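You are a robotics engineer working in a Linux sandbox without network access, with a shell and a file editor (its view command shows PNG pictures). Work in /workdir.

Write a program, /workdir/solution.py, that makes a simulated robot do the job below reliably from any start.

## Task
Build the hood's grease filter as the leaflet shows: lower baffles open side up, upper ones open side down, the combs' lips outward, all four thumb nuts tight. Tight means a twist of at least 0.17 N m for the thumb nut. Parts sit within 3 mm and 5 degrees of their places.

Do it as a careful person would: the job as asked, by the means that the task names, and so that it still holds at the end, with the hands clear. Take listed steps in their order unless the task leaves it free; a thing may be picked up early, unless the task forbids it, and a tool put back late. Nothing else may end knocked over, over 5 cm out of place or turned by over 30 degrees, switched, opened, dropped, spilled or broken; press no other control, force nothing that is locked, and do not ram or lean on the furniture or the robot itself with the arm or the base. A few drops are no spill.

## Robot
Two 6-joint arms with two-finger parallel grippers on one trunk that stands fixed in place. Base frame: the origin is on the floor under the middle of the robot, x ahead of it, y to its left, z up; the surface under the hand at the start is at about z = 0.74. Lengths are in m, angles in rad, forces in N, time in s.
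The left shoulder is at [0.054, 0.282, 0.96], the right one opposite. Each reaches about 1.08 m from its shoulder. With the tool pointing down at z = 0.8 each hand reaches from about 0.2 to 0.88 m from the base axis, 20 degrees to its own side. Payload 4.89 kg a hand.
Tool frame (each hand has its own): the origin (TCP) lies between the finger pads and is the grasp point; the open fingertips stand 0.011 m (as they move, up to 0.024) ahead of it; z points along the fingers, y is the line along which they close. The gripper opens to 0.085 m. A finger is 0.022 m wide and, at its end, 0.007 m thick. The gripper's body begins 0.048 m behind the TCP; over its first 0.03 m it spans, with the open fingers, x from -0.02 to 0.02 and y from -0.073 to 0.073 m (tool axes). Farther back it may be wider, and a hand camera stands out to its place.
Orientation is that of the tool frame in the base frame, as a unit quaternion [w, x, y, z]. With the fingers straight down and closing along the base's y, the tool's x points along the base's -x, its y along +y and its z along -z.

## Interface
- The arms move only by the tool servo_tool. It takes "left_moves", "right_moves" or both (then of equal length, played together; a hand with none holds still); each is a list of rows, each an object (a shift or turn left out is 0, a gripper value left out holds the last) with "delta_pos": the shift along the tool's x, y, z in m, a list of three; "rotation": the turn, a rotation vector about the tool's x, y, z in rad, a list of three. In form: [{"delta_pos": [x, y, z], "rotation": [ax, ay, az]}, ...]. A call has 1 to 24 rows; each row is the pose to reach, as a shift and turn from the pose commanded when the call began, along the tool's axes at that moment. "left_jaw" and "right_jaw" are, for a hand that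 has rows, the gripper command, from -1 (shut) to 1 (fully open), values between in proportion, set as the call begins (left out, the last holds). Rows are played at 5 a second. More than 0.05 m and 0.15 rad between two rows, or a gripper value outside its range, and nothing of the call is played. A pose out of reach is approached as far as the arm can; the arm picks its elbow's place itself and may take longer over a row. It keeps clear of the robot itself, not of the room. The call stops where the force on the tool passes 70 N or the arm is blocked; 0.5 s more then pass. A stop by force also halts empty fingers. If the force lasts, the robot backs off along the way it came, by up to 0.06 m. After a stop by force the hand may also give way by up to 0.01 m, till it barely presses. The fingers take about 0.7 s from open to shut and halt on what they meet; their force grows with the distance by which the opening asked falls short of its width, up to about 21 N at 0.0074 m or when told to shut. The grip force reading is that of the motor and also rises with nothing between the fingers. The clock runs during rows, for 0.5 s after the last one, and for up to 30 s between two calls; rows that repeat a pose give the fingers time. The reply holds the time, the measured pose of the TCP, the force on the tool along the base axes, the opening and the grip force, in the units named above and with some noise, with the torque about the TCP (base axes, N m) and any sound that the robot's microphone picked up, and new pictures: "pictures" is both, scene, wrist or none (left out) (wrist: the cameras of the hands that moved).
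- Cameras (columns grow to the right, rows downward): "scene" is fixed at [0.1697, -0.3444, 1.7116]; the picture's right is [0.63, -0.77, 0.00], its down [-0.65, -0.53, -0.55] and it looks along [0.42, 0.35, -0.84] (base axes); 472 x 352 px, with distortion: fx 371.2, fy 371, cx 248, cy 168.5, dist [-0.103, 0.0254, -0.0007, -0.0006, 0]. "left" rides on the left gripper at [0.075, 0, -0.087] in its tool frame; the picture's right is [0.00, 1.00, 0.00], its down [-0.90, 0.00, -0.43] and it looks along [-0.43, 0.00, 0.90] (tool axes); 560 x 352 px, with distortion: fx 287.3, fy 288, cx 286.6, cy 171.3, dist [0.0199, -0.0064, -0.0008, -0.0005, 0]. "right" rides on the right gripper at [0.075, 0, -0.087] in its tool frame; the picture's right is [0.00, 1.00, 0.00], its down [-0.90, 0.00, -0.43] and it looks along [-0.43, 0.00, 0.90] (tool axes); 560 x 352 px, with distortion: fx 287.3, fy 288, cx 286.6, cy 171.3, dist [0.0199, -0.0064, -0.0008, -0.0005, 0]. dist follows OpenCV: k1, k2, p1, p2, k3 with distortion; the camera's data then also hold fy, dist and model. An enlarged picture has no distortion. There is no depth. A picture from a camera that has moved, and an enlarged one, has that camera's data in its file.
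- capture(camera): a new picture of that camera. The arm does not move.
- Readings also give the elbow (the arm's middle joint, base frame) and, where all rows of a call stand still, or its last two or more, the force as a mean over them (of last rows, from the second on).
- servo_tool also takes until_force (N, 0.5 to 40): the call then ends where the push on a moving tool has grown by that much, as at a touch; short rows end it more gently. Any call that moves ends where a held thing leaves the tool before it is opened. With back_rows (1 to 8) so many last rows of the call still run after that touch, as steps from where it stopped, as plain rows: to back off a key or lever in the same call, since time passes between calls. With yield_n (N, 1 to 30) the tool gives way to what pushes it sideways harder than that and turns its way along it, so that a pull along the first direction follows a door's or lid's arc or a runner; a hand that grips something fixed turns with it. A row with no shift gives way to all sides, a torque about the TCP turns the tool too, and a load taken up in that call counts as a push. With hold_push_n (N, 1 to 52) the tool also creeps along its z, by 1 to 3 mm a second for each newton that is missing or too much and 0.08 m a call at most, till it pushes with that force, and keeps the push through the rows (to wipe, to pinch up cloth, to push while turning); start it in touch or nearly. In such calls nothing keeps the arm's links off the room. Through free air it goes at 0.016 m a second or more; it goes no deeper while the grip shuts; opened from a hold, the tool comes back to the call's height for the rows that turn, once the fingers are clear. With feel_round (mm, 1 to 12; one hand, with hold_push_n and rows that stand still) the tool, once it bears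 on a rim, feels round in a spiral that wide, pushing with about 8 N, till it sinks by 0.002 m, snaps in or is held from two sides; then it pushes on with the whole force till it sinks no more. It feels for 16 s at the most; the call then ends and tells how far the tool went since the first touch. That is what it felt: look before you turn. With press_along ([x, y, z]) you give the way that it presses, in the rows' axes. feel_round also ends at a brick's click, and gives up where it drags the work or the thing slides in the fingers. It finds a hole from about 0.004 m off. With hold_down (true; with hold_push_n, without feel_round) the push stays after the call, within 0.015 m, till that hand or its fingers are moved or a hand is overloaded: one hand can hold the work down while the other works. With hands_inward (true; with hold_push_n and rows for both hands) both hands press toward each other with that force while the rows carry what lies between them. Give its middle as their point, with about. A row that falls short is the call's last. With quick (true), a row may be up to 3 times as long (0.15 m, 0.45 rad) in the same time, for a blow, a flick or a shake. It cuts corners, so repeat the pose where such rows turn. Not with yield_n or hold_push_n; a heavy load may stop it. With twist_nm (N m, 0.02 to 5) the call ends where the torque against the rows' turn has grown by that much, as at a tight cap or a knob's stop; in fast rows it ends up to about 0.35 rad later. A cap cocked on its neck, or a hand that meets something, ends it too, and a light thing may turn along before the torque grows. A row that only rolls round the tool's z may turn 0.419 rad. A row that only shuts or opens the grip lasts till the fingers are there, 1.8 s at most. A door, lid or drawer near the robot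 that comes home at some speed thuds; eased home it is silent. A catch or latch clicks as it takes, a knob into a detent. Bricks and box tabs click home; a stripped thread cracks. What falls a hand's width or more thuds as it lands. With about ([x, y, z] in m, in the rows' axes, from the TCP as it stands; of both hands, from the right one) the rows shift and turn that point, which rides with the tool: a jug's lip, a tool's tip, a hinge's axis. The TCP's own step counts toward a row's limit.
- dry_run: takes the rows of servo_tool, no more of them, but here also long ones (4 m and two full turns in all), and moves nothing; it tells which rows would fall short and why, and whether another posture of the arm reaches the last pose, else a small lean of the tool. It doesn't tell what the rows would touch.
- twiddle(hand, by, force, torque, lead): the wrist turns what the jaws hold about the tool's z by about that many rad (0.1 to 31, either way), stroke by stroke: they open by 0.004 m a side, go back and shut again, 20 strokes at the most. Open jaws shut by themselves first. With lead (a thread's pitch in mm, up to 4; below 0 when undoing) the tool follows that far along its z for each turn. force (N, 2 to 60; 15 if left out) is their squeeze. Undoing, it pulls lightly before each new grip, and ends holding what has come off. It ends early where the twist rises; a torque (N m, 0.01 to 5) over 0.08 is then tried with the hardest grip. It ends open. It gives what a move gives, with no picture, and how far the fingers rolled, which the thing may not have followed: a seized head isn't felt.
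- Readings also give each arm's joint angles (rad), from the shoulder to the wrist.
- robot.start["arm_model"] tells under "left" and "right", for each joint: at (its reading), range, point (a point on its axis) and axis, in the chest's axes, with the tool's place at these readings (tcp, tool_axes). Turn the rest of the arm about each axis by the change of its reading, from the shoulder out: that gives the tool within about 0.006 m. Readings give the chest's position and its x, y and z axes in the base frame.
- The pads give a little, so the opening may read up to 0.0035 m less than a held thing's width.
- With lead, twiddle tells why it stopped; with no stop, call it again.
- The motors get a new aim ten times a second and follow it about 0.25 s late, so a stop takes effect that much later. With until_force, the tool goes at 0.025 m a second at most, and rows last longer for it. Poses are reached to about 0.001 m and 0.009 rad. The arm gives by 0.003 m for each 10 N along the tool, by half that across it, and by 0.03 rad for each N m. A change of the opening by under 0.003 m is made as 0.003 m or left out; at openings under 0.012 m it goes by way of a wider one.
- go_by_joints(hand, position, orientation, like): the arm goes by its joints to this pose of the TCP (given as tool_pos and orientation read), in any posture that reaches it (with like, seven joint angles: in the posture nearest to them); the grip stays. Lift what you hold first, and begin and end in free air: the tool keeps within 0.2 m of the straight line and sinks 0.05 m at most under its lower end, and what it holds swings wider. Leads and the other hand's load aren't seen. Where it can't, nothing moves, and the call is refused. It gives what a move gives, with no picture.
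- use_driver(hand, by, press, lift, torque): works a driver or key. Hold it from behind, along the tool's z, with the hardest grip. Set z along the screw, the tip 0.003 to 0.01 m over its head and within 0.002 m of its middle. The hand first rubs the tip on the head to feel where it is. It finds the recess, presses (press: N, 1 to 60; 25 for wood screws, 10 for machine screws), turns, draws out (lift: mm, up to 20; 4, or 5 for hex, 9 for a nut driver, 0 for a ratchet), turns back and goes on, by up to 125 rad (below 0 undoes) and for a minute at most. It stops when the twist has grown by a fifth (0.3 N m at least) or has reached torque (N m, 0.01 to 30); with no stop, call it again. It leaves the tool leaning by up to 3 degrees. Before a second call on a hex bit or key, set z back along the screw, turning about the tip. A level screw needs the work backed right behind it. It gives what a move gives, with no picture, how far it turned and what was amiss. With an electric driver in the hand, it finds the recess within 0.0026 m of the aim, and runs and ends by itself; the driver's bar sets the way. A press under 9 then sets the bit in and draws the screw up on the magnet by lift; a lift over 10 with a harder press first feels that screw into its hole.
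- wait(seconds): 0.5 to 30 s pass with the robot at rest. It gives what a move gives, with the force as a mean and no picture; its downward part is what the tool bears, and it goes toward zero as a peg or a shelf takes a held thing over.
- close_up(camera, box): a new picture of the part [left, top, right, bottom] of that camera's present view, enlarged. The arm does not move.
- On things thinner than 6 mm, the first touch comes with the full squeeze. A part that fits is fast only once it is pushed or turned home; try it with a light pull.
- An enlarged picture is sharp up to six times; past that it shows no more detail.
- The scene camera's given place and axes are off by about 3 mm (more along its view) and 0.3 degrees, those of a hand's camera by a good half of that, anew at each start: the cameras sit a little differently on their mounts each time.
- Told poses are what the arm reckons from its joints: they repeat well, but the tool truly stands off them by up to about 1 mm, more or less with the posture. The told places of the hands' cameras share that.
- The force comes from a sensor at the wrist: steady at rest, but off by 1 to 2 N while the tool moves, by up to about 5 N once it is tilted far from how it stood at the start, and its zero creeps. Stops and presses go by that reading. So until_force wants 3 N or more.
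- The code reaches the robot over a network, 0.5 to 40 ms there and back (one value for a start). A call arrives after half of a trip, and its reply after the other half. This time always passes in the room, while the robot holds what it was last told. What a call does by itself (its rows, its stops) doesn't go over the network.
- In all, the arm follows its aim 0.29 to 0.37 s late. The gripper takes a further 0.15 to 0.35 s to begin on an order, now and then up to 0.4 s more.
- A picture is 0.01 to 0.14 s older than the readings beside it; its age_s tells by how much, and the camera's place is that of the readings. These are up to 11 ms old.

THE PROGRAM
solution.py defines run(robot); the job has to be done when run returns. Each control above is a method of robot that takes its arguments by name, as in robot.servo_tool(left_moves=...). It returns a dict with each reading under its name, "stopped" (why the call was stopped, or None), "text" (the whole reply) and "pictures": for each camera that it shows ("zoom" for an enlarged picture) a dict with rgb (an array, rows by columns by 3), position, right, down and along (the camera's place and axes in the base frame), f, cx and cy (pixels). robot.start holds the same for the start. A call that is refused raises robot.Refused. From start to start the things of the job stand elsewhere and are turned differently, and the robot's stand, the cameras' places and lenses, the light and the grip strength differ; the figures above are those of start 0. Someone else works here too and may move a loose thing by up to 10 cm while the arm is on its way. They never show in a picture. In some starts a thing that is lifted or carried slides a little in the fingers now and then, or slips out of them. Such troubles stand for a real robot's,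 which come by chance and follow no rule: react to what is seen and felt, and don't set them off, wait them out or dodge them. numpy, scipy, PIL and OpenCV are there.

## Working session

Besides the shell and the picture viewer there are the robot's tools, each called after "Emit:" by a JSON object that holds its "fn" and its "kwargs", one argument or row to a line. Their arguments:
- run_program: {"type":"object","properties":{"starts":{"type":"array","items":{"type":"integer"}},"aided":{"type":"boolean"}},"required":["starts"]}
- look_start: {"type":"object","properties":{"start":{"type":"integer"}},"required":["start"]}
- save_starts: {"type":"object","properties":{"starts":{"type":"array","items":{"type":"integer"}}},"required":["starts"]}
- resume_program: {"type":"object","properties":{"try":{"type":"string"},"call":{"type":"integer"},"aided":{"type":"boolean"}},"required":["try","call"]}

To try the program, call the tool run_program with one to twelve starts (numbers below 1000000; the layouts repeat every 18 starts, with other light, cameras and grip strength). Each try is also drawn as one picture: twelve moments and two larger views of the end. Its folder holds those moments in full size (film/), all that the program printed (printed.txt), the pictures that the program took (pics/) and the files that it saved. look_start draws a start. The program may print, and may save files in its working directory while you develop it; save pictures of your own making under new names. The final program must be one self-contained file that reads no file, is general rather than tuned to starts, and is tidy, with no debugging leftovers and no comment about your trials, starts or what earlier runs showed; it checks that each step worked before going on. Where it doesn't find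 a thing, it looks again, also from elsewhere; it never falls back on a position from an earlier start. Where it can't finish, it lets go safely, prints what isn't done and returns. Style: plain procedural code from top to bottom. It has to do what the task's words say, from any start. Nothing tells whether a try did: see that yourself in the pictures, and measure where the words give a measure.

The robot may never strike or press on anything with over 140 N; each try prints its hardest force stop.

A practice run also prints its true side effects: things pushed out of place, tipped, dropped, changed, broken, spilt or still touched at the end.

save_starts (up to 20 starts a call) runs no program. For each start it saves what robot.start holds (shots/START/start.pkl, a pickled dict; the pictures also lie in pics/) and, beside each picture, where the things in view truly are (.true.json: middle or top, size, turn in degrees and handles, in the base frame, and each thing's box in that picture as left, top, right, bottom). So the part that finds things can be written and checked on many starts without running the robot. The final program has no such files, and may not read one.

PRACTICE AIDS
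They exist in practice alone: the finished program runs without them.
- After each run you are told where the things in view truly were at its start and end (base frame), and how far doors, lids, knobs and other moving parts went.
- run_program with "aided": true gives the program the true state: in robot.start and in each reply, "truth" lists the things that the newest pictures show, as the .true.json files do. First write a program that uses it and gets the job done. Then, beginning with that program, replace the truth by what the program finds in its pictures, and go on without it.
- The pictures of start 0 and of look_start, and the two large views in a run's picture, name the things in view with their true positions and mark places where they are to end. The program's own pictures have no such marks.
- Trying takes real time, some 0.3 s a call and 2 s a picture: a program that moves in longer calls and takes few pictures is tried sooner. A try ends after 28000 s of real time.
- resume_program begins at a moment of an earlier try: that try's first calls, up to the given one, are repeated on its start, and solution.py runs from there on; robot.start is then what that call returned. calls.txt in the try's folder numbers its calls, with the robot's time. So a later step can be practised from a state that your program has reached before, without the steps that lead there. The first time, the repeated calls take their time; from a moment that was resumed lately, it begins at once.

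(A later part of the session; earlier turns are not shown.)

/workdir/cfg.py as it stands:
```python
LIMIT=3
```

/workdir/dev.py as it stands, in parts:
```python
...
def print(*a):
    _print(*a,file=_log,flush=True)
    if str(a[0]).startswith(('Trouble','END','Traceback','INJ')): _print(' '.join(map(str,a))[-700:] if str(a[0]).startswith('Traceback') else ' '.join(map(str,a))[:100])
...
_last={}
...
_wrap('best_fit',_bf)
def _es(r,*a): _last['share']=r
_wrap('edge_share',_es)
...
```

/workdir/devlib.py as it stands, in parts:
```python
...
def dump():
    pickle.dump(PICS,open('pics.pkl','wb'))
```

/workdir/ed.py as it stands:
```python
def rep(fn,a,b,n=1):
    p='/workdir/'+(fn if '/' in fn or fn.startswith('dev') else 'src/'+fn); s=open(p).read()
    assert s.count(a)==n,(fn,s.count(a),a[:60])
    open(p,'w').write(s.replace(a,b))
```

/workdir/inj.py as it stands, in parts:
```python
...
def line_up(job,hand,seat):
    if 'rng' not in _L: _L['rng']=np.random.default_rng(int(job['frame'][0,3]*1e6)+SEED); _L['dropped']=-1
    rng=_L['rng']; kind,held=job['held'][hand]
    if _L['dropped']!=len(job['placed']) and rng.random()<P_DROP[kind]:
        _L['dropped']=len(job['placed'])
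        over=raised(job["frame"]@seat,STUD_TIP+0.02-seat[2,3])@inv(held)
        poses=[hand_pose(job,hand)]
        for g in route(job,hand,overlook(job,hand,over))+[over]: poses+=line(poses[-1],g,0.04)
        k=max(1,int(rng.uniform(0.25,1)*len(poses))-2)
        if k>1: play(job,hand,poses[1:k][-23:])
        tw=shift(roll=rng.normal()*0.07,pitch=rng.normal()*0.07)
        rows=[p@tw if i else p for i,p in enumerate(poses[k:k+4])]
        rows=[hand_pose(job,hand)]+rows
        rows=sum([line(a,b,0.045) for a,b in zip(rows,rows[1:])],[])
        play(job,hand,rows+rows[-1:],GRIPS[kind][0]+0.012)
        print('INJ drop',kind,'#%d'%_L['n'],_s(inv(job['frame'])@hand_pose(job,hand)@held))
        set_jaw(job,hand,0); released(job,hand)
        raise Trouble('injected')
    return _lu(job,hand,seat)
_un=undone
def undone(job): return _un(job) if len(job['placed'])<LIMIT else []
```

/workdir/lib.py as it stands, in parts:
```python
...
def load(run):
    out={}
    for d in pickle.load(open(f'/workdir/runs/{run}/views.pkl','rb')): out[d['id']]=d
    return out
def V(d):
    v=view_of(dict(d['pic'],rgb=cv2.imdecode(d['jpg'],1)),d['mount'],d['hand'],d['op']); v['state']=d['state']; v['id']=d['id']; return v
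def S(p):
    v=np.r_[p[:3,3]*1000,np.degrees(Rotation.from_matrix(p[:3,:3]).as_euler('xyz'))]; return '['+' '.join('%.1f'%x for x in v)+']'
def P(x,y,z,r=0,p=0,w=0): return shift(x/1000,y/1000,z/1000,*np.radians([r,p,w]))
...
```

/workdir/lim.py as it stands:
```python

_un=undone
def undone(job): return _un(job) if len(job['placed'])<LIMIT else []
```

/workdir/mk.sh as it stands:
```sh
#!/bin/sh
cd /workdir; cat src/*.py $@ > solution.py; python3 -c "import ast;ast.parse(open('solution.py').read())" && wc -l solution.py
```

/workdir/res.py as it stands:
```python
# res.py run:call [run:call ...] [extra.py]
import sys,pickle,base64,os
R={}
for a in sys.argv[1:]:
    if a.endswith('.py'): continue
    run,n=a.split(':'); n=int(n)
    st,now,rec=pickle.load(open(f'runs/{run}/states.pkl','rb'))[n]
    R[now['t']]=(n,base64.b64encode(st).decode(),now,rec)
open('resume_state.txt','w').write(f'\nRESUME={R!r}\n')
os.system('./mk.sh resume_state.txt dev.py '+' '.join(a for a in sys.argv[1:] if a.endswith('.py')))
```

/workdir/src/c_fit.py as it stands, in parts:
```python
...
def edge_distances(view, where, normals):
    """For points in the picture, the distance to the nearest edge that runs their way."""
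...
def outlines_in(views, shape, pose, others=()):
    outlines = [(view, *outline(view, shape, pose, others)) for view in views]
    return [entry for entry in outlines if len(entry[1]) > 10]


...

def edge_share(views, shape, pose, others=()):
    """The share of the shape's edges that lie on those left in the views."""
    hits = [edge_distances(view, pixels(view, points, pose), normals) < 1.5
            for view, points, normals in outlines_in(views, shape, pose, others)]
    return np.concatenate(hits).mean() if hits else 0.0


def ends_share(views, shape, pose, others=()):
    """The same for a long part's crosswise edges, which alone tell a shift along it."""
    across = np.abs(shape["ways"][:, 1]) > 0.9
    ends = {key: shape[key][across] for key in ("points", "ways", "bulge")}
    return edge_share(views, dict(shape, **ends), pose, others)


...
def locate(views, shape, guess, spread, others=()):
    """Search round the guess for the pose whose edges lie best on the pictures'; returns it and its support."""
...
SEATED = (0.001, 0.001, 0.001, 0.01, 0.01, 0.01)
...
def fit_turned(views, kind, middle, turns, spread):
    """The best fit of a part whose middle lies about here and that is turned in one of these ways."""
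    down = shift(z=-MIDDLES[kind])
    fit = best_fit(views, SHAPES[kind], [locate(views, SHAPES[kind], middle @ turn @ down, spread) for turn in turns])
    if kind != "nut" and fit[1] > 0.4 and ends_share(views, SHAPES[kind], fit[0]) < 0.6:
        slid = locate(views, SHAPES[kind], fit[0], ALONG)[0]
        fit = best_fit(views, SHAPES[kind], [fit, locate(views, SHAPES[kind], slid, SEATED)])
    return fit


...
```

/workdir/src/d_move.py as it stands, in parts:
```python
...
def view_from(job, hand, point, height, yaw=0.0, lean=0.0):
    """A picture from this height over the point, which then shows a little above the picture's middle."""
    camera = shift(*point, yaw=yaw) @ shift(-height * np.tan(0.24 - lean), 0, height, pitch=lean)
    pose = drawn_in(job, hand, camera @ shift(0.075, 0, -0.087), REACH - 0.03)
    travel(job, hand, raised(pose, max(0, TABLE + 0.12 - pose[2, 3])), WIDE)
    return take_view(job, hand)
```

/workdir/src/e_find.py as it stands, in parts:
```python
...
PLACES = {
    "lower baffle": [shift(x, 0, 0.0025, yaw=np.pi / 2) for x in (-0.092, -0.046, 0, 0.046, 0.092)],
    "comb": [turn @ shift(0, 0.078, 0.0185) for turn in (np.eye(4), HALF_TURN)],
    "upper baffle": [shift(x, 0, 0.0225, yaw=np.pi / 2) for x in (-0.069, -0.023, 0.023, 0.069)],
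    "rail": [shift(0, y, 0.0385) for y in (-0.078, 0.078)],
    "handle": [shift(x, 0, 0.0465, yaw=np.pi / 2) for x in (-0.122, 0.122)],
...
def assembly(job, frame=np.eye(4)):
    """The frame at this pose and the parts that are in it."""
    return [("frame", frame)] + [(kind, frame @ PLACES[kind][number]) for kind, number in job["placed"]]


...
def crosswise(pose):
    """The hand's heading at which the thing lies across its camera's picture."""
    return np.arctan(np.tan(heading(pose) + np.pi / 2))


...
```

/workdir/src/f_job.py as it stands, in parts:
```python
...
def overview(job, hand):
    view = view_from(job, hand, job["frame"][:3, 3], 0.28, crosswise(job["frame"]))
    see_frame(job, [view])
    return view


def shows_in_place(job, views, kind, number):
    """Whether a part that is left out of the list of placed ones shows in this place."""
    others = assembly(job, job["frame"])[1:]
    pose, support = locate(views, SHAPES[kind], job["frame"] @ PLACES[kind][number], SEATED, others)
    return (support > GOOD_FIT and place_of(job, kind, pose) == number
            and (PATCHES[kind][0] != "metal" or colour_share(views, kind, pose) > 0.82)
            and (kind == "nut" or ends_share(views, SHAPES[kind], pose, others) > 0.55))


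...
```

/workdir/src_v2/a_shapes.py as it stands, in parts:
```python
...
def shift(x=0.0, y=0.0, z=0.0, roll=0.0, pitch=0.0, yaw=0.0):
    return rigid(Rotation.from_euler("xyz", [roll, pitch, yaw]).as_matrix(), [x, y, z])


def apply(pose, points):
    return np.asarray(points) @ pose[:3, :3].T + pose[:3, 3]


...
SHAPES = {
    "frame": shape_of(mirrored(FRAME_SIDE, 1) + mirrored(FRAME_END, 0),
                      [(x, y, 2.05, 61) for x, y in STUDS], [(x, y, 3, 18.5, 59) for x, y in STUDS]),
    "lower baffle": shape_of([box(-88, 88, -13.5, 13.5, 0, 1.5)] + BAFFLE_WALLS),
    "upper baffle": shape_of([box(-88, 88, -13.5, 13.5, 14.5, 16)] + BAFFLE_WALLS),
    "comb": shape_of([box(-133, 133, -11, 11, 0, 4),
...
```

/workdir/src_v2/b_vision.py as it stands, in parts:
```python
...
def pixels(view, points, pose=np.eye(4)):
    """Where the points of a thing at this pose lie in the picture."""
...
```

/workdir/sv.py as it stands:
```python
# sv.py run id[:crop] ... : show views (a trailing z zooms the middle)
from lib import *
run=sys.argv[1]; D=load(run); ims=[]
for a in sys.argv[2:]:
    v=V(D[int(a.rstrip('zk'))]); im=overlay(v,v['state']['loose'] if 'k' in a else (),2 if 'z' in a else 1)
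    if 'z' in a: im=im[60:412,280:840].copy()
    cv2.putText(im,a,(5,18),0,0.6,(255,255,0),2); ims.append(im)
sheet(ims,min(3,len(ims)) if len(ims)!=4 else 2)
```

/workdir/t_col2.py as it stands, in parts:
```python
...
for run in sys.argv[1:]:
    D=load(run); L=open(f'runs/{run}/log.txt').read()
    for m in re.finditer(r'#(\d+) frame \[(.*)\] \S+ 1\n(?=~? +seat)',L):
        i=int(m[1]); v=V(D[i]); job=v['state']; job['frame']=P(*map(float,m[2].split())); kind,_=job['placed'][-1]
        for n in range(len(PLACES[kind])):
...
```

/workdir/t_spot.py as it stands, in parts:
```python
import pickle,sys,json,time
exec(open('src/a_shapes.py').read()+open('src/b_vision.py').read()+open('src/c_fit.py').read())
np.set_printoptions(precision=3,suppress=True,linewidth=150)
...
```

Emit:
{"fn": "resume_program", "kwargs": {
  "try": "022_start10",
  "call": 79
}}

```text
start 10: the program ran to its end; ended at 286 s after 71 calls; force stops 0; side effects: none; picture: runs/023_start10/film.png
truly, at the start (base frame, m): grease filter frame middle [0.588, 0.179, 0.771], turned -92.0 degrees; baffle middle [0.591, 0.696, 0.748], turned 115.0 degrees; baffle middle [0.607, 0.591, 0.756], turned -81.0 degrees; baffle middle [0.615, 0.496, 0.756], turned -90.0 degrees; baffle middle [0.615, 0.436, 0.756], turned -90.0 degrees; baffle middle [0.615, 0.376, 0.756], turned -90.0 degrees; baffle middle [0.62, -0.068, 0.756], turned 86.0 degrees; baffle middle [0.615, -0.13, 0.756], turned 86.0 degrees; baffle middle [0.611, -0.192, 0.756], turned 86.0 degrees; baffle middle [0.606, -0.254, 0.756], turned 86.0 degrees; spacer comb middle [0.753, 0.518, 0.766], turned -83.0 degrees; clamp rail middle [0.757, 0.181, 0.76], turned -90.0 degrees; filter handle middle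 [0.602, -0.313, 0.767], turned -4.0 degrees; spacer comb middle [0.81, 0.496, 0.766], turned -90.0 degrees; clamp rail middle [0.813, 0.181, 0.76], turned -90.0 degrees; filter handle middle [0.598, -0.367, 0.767], turned -4.0 degrees
truly, at the end (base frame, m): grease filter frame middle [0.588, 0.179, 0.771], turned -92.0 degrees; baffle middle [0.591, 0.696, 0.748], turned 115.0 degrees; baffle middle [0.607, 0.591, 0.756], turned -81.0 degrees; baffle middle [0.588, 0.18, 0.751], turned -92.0 degrees; baffle middle [0.586, 0.133, 0.751], turned -92.0 degrees; baffle middle [0.606, 0.085, 0.758], turned -91.0 degrees; baffle middle [0.62, -0.068, 0.756], turned 86.0 degrees; baffle middle [0.615, -0.13, 0.756], turned 86.0 degrees; baffle middle [0.611, -0.192, 0.756], turned 86.0 degrees; baffle middle [0.606, -0.254, 0.756], turned 86.0 degrees; spacer comb middle [0.753, 0.518, 0.766], turned -83.0 degrees; clamp rail middle [0.757, 0.181, 0.76], turned -90.0 degrees; filter handle middle [0.602, -0.313, 0.767], turned -4.0 degrees; spacer comb middle [0.81, 0.496, 0.766], turned -90.0 degrees; clamp rail middle [0.813, 0.181, 0.76], turned -90.0 degrees; filter handle middle [0.598, -0.367, 0.767], turned -4.0 degrees
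Trouble: the lower baffle slipped out of the left hand
END calls 150 placed 3 tight 0 t 286 real 81
```

```bash
cd /workdir; grep -v "^~  *#.*lying\|^~   credit" runs/023_start10/log.txt | cut -c1-130 | head -70
```

```text
== #79 t158  lower baffle 1
  #83 close lower baffle [615.2 434.7 746.1 -0.6 -0.0 -0.0] 0.72 share 0.78 credit 1.50 
  plan left fair [599.2 434.7 774.8 0.0 0.0 -0.0] w 30.0 room 7.5
  #86 gripped left w 30.0 F [0.6, 0.7, 1.2]
  #88 held [16.5 -0.9 -30.0 0.2 0.1 -0.1] 0.82
   #89 t178 STOP stopped in row 8 (left hand): the held thing left the tool; the commanded pose is now the measured one 
Trouble: the lower baffle slipped out of the left hand
== #89 t178 RECOVER lower baffle 1
  #97 frame [588.1 178.3 738.8 0.0 0.0 88.3] 0.64 2
  #93 frame [625.4 -38.2 739.6 0.0 0.0 83.8] 0.21 2
  #97 frame [588.1 178.3 738.9 0.0 0.0 88.3] 0.64 2
  stock missing {'lower baffle': 1}
~  #97 fallen lower baffle [595.3 329.2 755.6 67.2 3.2 179.1] 0.54
~  #97 fallen lower baffle [589.1 343.8 757.7 -110.3 0.0 -178.5] 0.58
~  #97 fallen lower baffle [590.5 323.5 767.7 -55.8 -1.0 0.8] 0.57
~  #97 fallen lower baffle [590.3 323.6 772.3 -159.0 0.2 1.8] 0.53
~  #97 fallen lower baffle [591.5 302.0 797.0 2.8 -0.7 1.1] 0.71
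~  #97 fallen lower baffle [592.2 314.7 787.4 -149.7 -4.4 -0.8] 0.59
~  #97 fallen lower baffle [591.4 301.2 798.5 0.7 -0.0 1.5] 0.77
~  #97 fallen lower baffle [590.8 313.3 785.5 -55.8 0.9 1.9] 0.61
  #101 close lower baffle [591.4 301.0 799.9 -0.2 0.1 1.5] 0.71 share 0.77 credit 1.48 
== #101 t207  lower baffle 1
  #105 close lower baffle [591.5 300.9 799.5 -0.1 -0.2 1.5] 0.75 share 0.77 credit 1.52 
  plan left fair [575.5 300.5 828.2 0.0 0.0 1.5] w 30.0 room 40.6
  #108 gripped left w 30.0 F [-0.3, -0.4, 2.6]
  #110 held [16.2 -0.7 -30.8 0.2 0.1 0.2] 0.79
  #114 held [16.0 -0.9 -30.8 0.2 0.3 0.2] 0.75
  #114 frame [587.9 178.5 739.3 0.0 0.0 88.4] 0.68 2
  #120 lower short -0.1 F [0.5, 0.1, 1.0]
  #124 frame [587.8 178.7 739.3 0.0 0.0 88.3] 0.67 1
~ seat lower baffle 0 [0.4 2.8 0.6 0.1 0.4 -1.3] 0.57 True
~ seat lower baffle 1 [0.4 0.2 -0.2 -0.0 0.1 -0.3] 0.68 True
== #124 t242  lower baffle 2
  #128 close lower baffle [615.1 495.3 746.5 0.1 0.1 -0.0] 0.71 share 0.88 credit 1.59 
  plan left fair [599.1 495.3 775.3 0.0 0.0 -0.0] w 30.0 room 25.4
  #131 gripped left w 30.0 F [0.6, 0.4, 0.9]
  #133 held [16.9 -0.7 -30.6 0.3 0.1 0.2] 0.84
  #137 held [17.0 -0.7 -30.4 0.2 0.4 0.2] 0.82
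  #137 frame [588.0 178.7 739.3 0.0 0.0 88.3] 0.66 2
  #143 lower short 0.3 F [0.6, 0.9, 0.9]
  #147 frame [587.9 178.4 739.1 0.0 0.0 88.3] 0.65 1
~ seat lower baffle 0 [0.1 2.8 0.6 0.2 0.4 -1.2] 0.57 True
~ seat lower baffle 1 [0.4 0.5 0.3 0.1 0.2 -0.1] 0.66 True
~ seat lower baffle 2 [-0.3 -0.5 -0.2 0.2 -0.0 -0.1] 0.64 True
The filter is built and its four nuts are tight.
== #150 t286  end 3
END calls 150 placed 3 tight 0 t 286 real 81
```

```bash
cd /workdir; cat > t_ends.py <<'E'
exec(open('lib.py').read())
import re
def ends2(views,shape,pose,others=()):
    out=[]
    for s in (-1,1):
        cw=(np.abs(shape['ways'][:,1])>0.9)&(s*shape['points'][:,0]>0)
        ends=dict(shape,points=shape['points'][cw],ways=shape['ways'][cw],bulge=shape['bulge'][cw])
        hits=[edge_distances(view,pixels(view,points,pose),normals)<1.5 for view,points,normals in outlines_in(views,ends,pose,others)]
        out.append(np.concatenate(hits).mean() if hits else np.nan)
    return out
R=[]
for run in sys.argv[2:]:
    D=load(run); L=open(f'runs/{run}/log.txt').read(); ids=sorted(D)
    for m in re.finditer(r'#(\d+) frame \[(.*)\] \S+ 1\n(?=~? +seat)',L):
        i=int(m[1]); v=V(D[i]); job=v['state']; job['frame']=P(*map(float,m[2].split())); kind,_=job['placed'][-1]
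        if kind=='nut': continue
        for n in [n for k,n in job['placed'] if k==kind]:
            j=dict(job,placed=[e for e in job['placed'] if e!=(kind,n)]); oth=assembly(j,job['frame'])[1:]; place=job['frame']@PLACES[kind][n]
            p,s=locate([v],SHAPES[kind],place,SEATED,oth)
            R.append((run,i,kind,n,s,*ends2([v],SHAPES[kind],p,oth)))
pickle.dump(R,open(sys.argv[1],'wb'))
E
(python3 t_ends.py e1.pkl 021_start0 021_start6 021_start9 021_start13 022_start1 022_start2 022_start3 022_start4 023_start10 & python3 t_ends.py e2.pkl 022_start5 022_start7 022_start8 022_start10 022_start11 022_start12 022_start14 022_start15; wait); python3 - <<'E'
import pickle,numpy as np
np.set_printoptions(precision=2,suppress=True,linewidth=170)
R=pickle.load(open('/workdir/e1.pkl','rb'))+pickle.load(open('/workdir/e2.pkl','rb'))
for key in sorted({r[2] for r in R}):
    a=np.array([r[5:] for r in R if r[2]==key]); m=np.nanmin(a,1)
    print(key,len(a),'unseen',np.isnan(a).any(1).sum(),np.nanpercentile(m,(0,1,3,10,50)))
for r in R:
    if np.nanmin(r[5:])<0.55 or r[0].endswith('start10') and r[3]==0 and 'lower' in r[2]: print(r[:4],np.array(r[4:]))
E
python3 sv.py 023_start10 124 147
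```

```text
comb 50 unseen 0 [0.5  0.55 0.66 0.8  0.86]
handle 45 unseen 37 [0.64 0.64 0.64 0.72 0.83]
lower baffle 245 unseen 34 [0.   0.   0.64 0.77 0.92]
rail 45 unseen 0 [0.62 0.63 0.64 0.67 0.8 ]
upper baffle 150 unseen 106 [1. 1. 1. 1. 1.]
('023_start10', 124, 'lower baffle', 0) [0.57 0.   1.  ]
('023_start10', 147, 'lower baffle', 0) [0.57 0.   1.  ]
('022_start10', 79, 'lower baffle', 0) [0.53 0.   1.  ]
('022_start10', 172, 'lower baffle', 0) [0.53 0.   1.  ]
('022_start10', 195, 'lower baffle', 0) [0.58 0.   1.  ]
('022_start10', 218, 'lower baffle', 0) [0.57 0.   1.  ]
('022_start10', 241, 'lower baffle', 0) [0.57 0.   1.  ]
('022_start10', 442, 'comb', 1) [0.51 0.92 0.5 ]
```

View /workdir/pics/m.png

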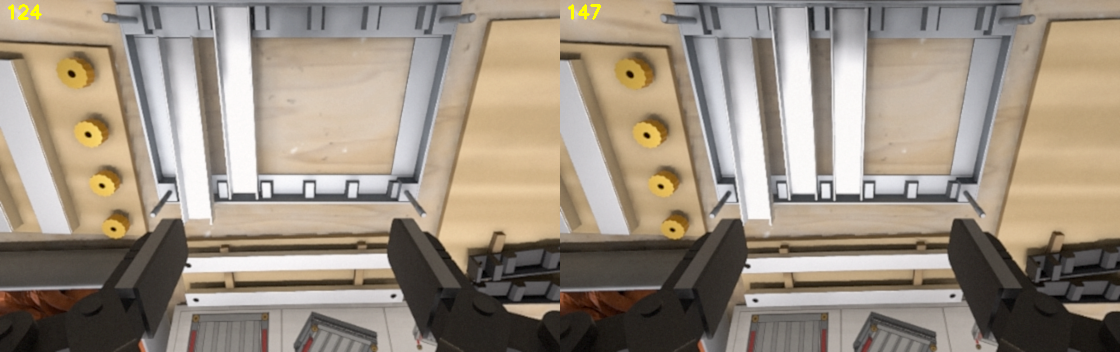

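```bash
cd /workdir; python3 - <<'E'
from ed import rep
rep('c_fit.py','''def edge_share(views, shape, pose, others=()):''','''def edge_share(views, shape, pose, others=(), unseen=0.0):''')
rep('c_fit.py','''if hits else 0.0''','''if hits else unseen''')
rep('c_fit.py','''    """The same for a long part's crosswise edges, which alone tell a shift along it."""
    across = np.abs(shape["ways"][:, 1]) > 0.9
    ends = {key: shape[key][across] for key in ("points", "ways", "bulge")}
    return edge_share(views, dict(shape, **ends), pose, others)
''','''    """The same for the crosswise edges of a long part's worse end: only they tell a shift along it."""
    shares = []
    for side in (-1, 1):
        across = (np.abs(shape["ways"][:, 1]) > 0.9) & (side * shape["points"][:, 0] > 0)
        end = dict(shape, **{key: shape[key][across] for key in ("points", "ways", "bulge")})
        shares.append(edge_share(views, end, pose, others, unseen=None))
    return min((share for share in shares if share is not None), default=0.0)
''')
rep('c_fit.py','ends_share(views, SHAPES[kind], fit[0]) < 0.6','ends_share(views, SHAPES[kind], fit[0]) < 0.5')
rep('f_job.py','ends_share(views, SHAPES[kind], pose, others) > 0.55','ends_share(views, SHAPES[kind], pose, others) > 0.45')
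rep('f_job.py','''    view = view_from(job, hand, job["frame"][:3, 3], 0.28, crosswise(job["frame"]))
''','''    yaw = crosswise(job["frame"])
    view = view_from(job, hand, apply(shift(*job["frame"][:3, 3], yaw=yaw), (-0.012, 0, 0)), 0.3, yaw)
''')
E
cat > t_h.py <<'E'
exec(open('lib.py').read())
import re
R={}
for run in sys.argv[1:]:
    D=load(run); L=open(f'runs/{run}/log.txt').read(); ids=sorted(D)
    for m in re.finditer(r'#(\d+) held \[(.*)\] (\S+)\n(  #\d+ frame)?',L):
        i=int(m[1]); vs=[V(D[j]) for j in ([ids[ids.index(i)-1],i] if m[4] else [i])]
        (kind,_),=vs[-1]['state']['held'].values()
        if 'baffle' not in kind: continue
        vs=[dict(v,camera=inv(v['hand'])@v['camera'],hand=np.eye(4)) for v in vs]; held=P(*map(float,m[2].split()))
        e=ends_share(vs,SHAPES[kind],held); R.setdefault((kind,len(vs)),[]).append(e)
        if e<0.55: print(run,i,kind,len(vs),S(held),e)
for k in sorted(R): print(k,len(R[k]),np.percentile(R[k],(0,3,10,50)))
E
python3 t_h.py $(cd runs; ls -d 021* 022*); python3 res.py 022_start10:79 cfg.py lim.py
```

```text
022_start10 53 lower baffle 1 [16.0 -0.9 -30.1 0.0 0.7 0.1] 0.0
022_start10 65 lower baffle 2 [34.6 -0.6 -31.6 -0.3 2.1 0.2] 0.5357142857142857
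('lower baffle', 1) 81 [0.   0.79 0.86 0.93]
('lower baffle', 2) 84 [0.54 0.81 0.86 0.95]
('upper baffle', 1) 63 [1. 1. 1. 1.]
('upper baffle', 2) 66 [0.61 0.71 0.75 0.96]
1539 solution.py
```

Emit:
{"fn": "resume_program", "kwargs": {
  "try": "022_start10",
  "call": 79
}}

```text
start 10: the program ran to its end; ended at 164 s after 4 calls; force stops 0; side effects: none; picture: runs/024_start10/film.png
truly, at the start (base frame, m): grease filter frame middle [0.588, 0.179, 0.771], turned -92.0 degrees; baffle middle [0.591, 0.696, 0.748], turned 115.0 degrees; baffle middle [0.607, 0.591, 0.756], turned -81.0 degrees; baffle middle [0.615, 0.496, 0.756], turned -90.0 degrees; baffle middle [0.615, 0.436, 0.756], turned -90.0 degrees; baffle middle [0.615, 0.376, 0.756], turned -90.0 degrees; baffle middle [0.62, -0.068, 0.756], turned 86.0 degrees; baffle middle [0.615, -0.13, 0.756], turned 86.0 degrees; baffle middle [0.611, -0.192, 0.756], turned 86.0 degrees; baffle middle [0.606, -0.254, 0.756], turned 86.0 degrees; spacer comb middle [0.753, 0.518, 0.766], turned -83.0 degrees; clamp rail middle [0.757, 0.181, 0.76], turned -90.0 degrees; filter handle middle [0.602, -0.313, 0.767], turned -4.0 degrees; spacer comb middle [0.81, 0.496, 0.766], turned -90.0 degrees; clamp rail middle [0.813, 0.181, 0.76], turned -90.0 degrees; filter handle middle [0.598, -0.367, 0.767], turned -4.0 degrees
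truly, at the end (base frame, m): grease filter frame middle [0.588, 0.179, 0.771], turned -92.0 degrees; baffle middle [0.591, 0.696, 0.748], turned 115.0 degrees; baffle middle [0.607, 0.591, 0.756], turned -81.0 degrees; baffle middle [0.615, 0.496, 0.756], turned -90.0 degrees; baffle middle [0.615, 0.436, 0.756], turned -90.0 degrees; baffle middle [0.606, 0.086, 0.758], turned -92.0 degrees; baffle middle [0.62, -0.068, 0.756], turned 86.0 degrees; baffle middle [0.615, -0.13, 0.756], turned 86.0 degrees; baffle middle [0.611, -0.192, 0.756], turned 86.0 degrees; baffle middle [0.606, -0.254, 0.756], turned 86.0 degrees; spacer comb middle [0.753, 0.518, 0.766], turned -83.0 degrees; clamp rail middle [0.757, 0.181, 0.76], turned -90.0 degrees; filter handle middle [0.602, -0.313, 0.767], turned -4.0 degrees; spacer comb middle [0.81, 0.496, 0.766], turned -90.0 degrees; clamp rail middle [0.813, 0.181, 0.76], turned -90.0 degrees; filter handle middle [0.598, -0.367, 0.767], turned -4.0 degrees
ing
    back = fit_turned(views, "upper baffle", middle, turns, LYING)[0]
           ~~~~~~~~~~^^^^^^^^^^^^^^^^^^^^^^^^^^^^^^^^^^^^^^^^^^^^^
  File "solution.py", line 567, in fit_turned
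    if kind != "nut" and fit[1] > 0.4 and ends_share(views, SHAPES[kind], fit[0]) < 0.5:
                                          ~~~~~~~~~~^^^^^^^^^^^^^^^^^^^^^^^^^^^^^
  File "solution.py", line 433, in ends_share
    shares.append(edge_share(views, end, pose, others, unseen=None))
                  ~~~~~~~~~~^^^^^^^^^^^^^^^^^^^^^^^^^^^^^^^^^^^^^^^
  File "solution.py", line 1453, in g
    if after: after(r,*a,**k)
              ~~~~~^^^^^^^^^^
TypeError: _es() got an unexpected keyword argument 'unseen'

END calls 83 placed 1 tight 0 t 164 real 3
```

```bash
cd /workdir; python3 - <<'E'
from ed import rep
rep('dev.py',"def _es(r,*a): _last['share']=r","def _es(r,*a,**k): k or _last.update(share=r)")
E
python3 res.py 022_start10:79 cfg.py lim.py
```

```text
1539 solution.py
```

Emit:
{"fn": "resume_program", "kwargs": {
  "try": "022_start10",
  "call": 79
}}

```text
start 10: the program ran to its end; ended at 304 s after 86 calls; force stops 0; side effects: none; picture: runs/025_start10/film.png
truly, at the start (base frame, m): grease filter frame middle [0.588, 0.179, 0.771], turned -92.0 degrees; baffle middle [0.591, 0.696, 0.748], turned 115.0 degrees; baffle middle [0.607, 0.591, 0.756], turned -81.0 degrees; baffle middle [0.615, 0.496, 0.756], turned -90.0 degrees; baffle middle [0.615, 0.436, 0.756], turned -90.0 degrees; baffle middle [0.615, 0.376, 0.756], turned -90.0 degrees; baffle middle [0.62, -0.068, 0.756], turned 86.0 degrees; baffle middle [0.615, -0.13, 0.756], turned 86.0 degrees; baffle middle [0.611, -0.192, 0.756], turned 86.0 degrees; baffle middle [0.606, -0.254, 0.756], turned 86.0 degrees; spacer comb middle [0.753, 0.518, 0.766], turned -83.0 degrees; clamp rail middle [0.757, 0.181, 0.76], turned -90.0 degrees; filter handle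 middle [0.602, -0.313, 0.767], turned -4.0 degrees; spacer comb middle [0.81, 0.496, 0.766], turned -90.0 degrees; clamp rail middle [0.813, 0.181, 0.76], turned -90.0 degrees; filter handle middle [0.598, -0.367, 0.767], turned -4.0 degrees
truly, at the end (base frame, m): grease filter frame middle [0.588, 0.18, 0.771], turned -92.0 degrees; baffle middle [0.591, 0.696, 0.748], turned 115.0 degrees; baffle middle [0.607, 0.591, 0.756], turned -81.0 degrees; baffle middle [0.584, 0.088, 0.751], turned -92.0 degrees; baffle middle [0.586, 0.134, 0.751], turned -92.0 degrees; baffle middle [0.59, 0.272, 0.751], turned -92.0 degrees; baffle middle [0.62, -0.068, 0.756], turned 86.0 degrees; baffle middle [0.615, -0.13, 0.756], turned 86.0 degrees; baffle middle [0.611, -0.192, 0.756], turned 86.0 degrees; baffle middle [0.606, -0.254, 0.756], turned 86.0 degrees; spacer comb middle [0.753, 0.518, 0.766], turned -83.0 degrees; clamp rail middle [0.757, 0.181, 0.76], turned -90.0 degrees; filter handle middle [0.602, -0.313, 0.767], turned -4.0 degrees; spacer comb middle [0.81, 0.496, 0.766], turned -90.0 degrees; clamp rail middle [0.813, 0.181, 0.76], turned -90.0 degrees; filter handle middle [0.598, -0.367, 0.767], turned -4.0 degrees
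END calls 165 placed 3 tight 0 t 304 real 94
```

```bash
cd /workdir; grep -v "^~  *#.*lying\|^~   credit\|fallen" runs/025_start10/log.txt | cut -c1-130 | head -70
```

```text
== #79 t158  lower baffle 1
  #83 close lower baffle [615.4 435.0 746.7 -0.1 0.0 -0.1] 0.71 share 0.75 credit 1.46 
  plan left fair [599.4 435.0 775.4 0.0 0.0 -0.1] w 30.0 room 8.1
  #86 gripped left w 30.0 F [0.0, 0.2, 0.7]
  #88 held [16.0 -0.6 -31.3 0.1 0.0 -0.1] 0.82
  #92 held [16.2 -0.7 -30.9 0.1 0.3 -0.0] 0.79
  #92 frame [588.0 178.5 739.3 0.0 0.0 88.3] 0.67 2
  #98 lower short 0.8 F [0.4, -0.1, 0.9]
  #102 frame [588.0 178.5 739.4 0.0 0.0 88.3] 0.67 1
  seat lower baffle 0 [0.6 2.2 0.5 0.2 0.7 -1.3] 0.59 False
  seat lower baffle 0 [-0.0 0.1 1.1 0.1 1.0 1.2] 0.46 False
  stock missing {'lower baffle': 1}
  #116 close lower baffle [607.1 85.4 748.2 0.1 6.8 178.5] 0.73 share 0.75 credit 1.48 
~ seat lower baffle 1 [0.5 -0.7 -0.3 0.2 0.0 -0.1] 0.70 True
== #116 t225  lower baffle 1
  #120 close lower baffle [607.3 85.1 748.4 0.0 6.9 178.5] 0.71 share 0.73 credit 1.44 
  plan left fair [587.9 85.6 775.0 0.0 -6.9 -1.5] w 30.0 room 0.8
  #123 gripped left w 30.0 F [0.4, -0.1, 1.3]
  #125 held [17.0 -1.1 -29.8 -0.2 -0.6 -179.6] 0.80
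  #129 held [16.8 -0.6 -31.0 -0.3 -1.4 -179.7] 0.70
  #129 frame [588.0 178.7 739.1 0.0 0.0 88.4] 0.71 2
  #135 lower short 1.7 F [1.0, 0.4, 1.3]
  #139 frame [588.1 178.4 739.6 0.0 0.0 88.4] 0.71 1
~ seat lower baffle 1 [0.3 -0.8 0.1 0.1 0.2 -0.0] 0.70 True
~ seat lower baffle 4 [0.5 0.2 0.1 -0.3 0.2 -0.2] 0.70 True
== #139 t260  lower baffle 2
  #143 close lower baffle [615.0 495.1 746.5 0.1 0.1 -0.0] 0.69 share 0.80 credit 1.50 
  plan left fair [599.0 495.1 775.2 0.0 0.0 -0.0] w 30.0 room 25.3
  #146 gripped left w 30.0 F [0.2, 0.5, 0.4]
  #148 held [16.6 -1.1 -30.5 0.1 -0.3 0.0] 0.84
  #152 held [16.6 -0.9 -30.3 -0.0 -0.1 0.0] 0.81
  #152 frame [587.7 178.6 739.3 0.0 0.0 88.4] 0.71 2
  #158 lower short 0.4 F [0.6, 0.5, 1.0]
  #162 frame [587.9 178.9 739.2 0.0 0.0 88.4] 0.70 1
~ seat lower baffle 1 [0.5 -0.8 -0.2 0.2 0.1 -0.0] 0.70 True
~ seat lower baffle 4 [2.5 0.7 1.0 -0.3 0.4 -0.4] 0.70 True
~ seat lower baffle 0 [0.4 -0.2 -0.1 0.3 0.3 0.0] 0.73 True
The filter is built and its four nuts are tight.
== #165 t304  end 3
END calls 165 placed 3 tight 0 t 304 real 94
```

```bash
cd /workdir; sed -i 's/poses\[k:k+4\]/poses[k:k+3]/' inj.py; echo "SEED=1; LIMIT=99; P_DROP={'lower baffle':0.15,'comb':0.5,'upper baffle':0.35,'rail':0.5,'handle':0.5,'nut':0.3}" > cfg.py; sed -i "s/def undone(job): return _un(job) if len(job\['placed'\])<LIMIT else \[\]/def undone(job): return _un(job) if len(job['placed'])<LIMIT else []/" inj.py; ./mk.sh dev.py cfg.py inj.py
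```

```text
1558 solution.py
```

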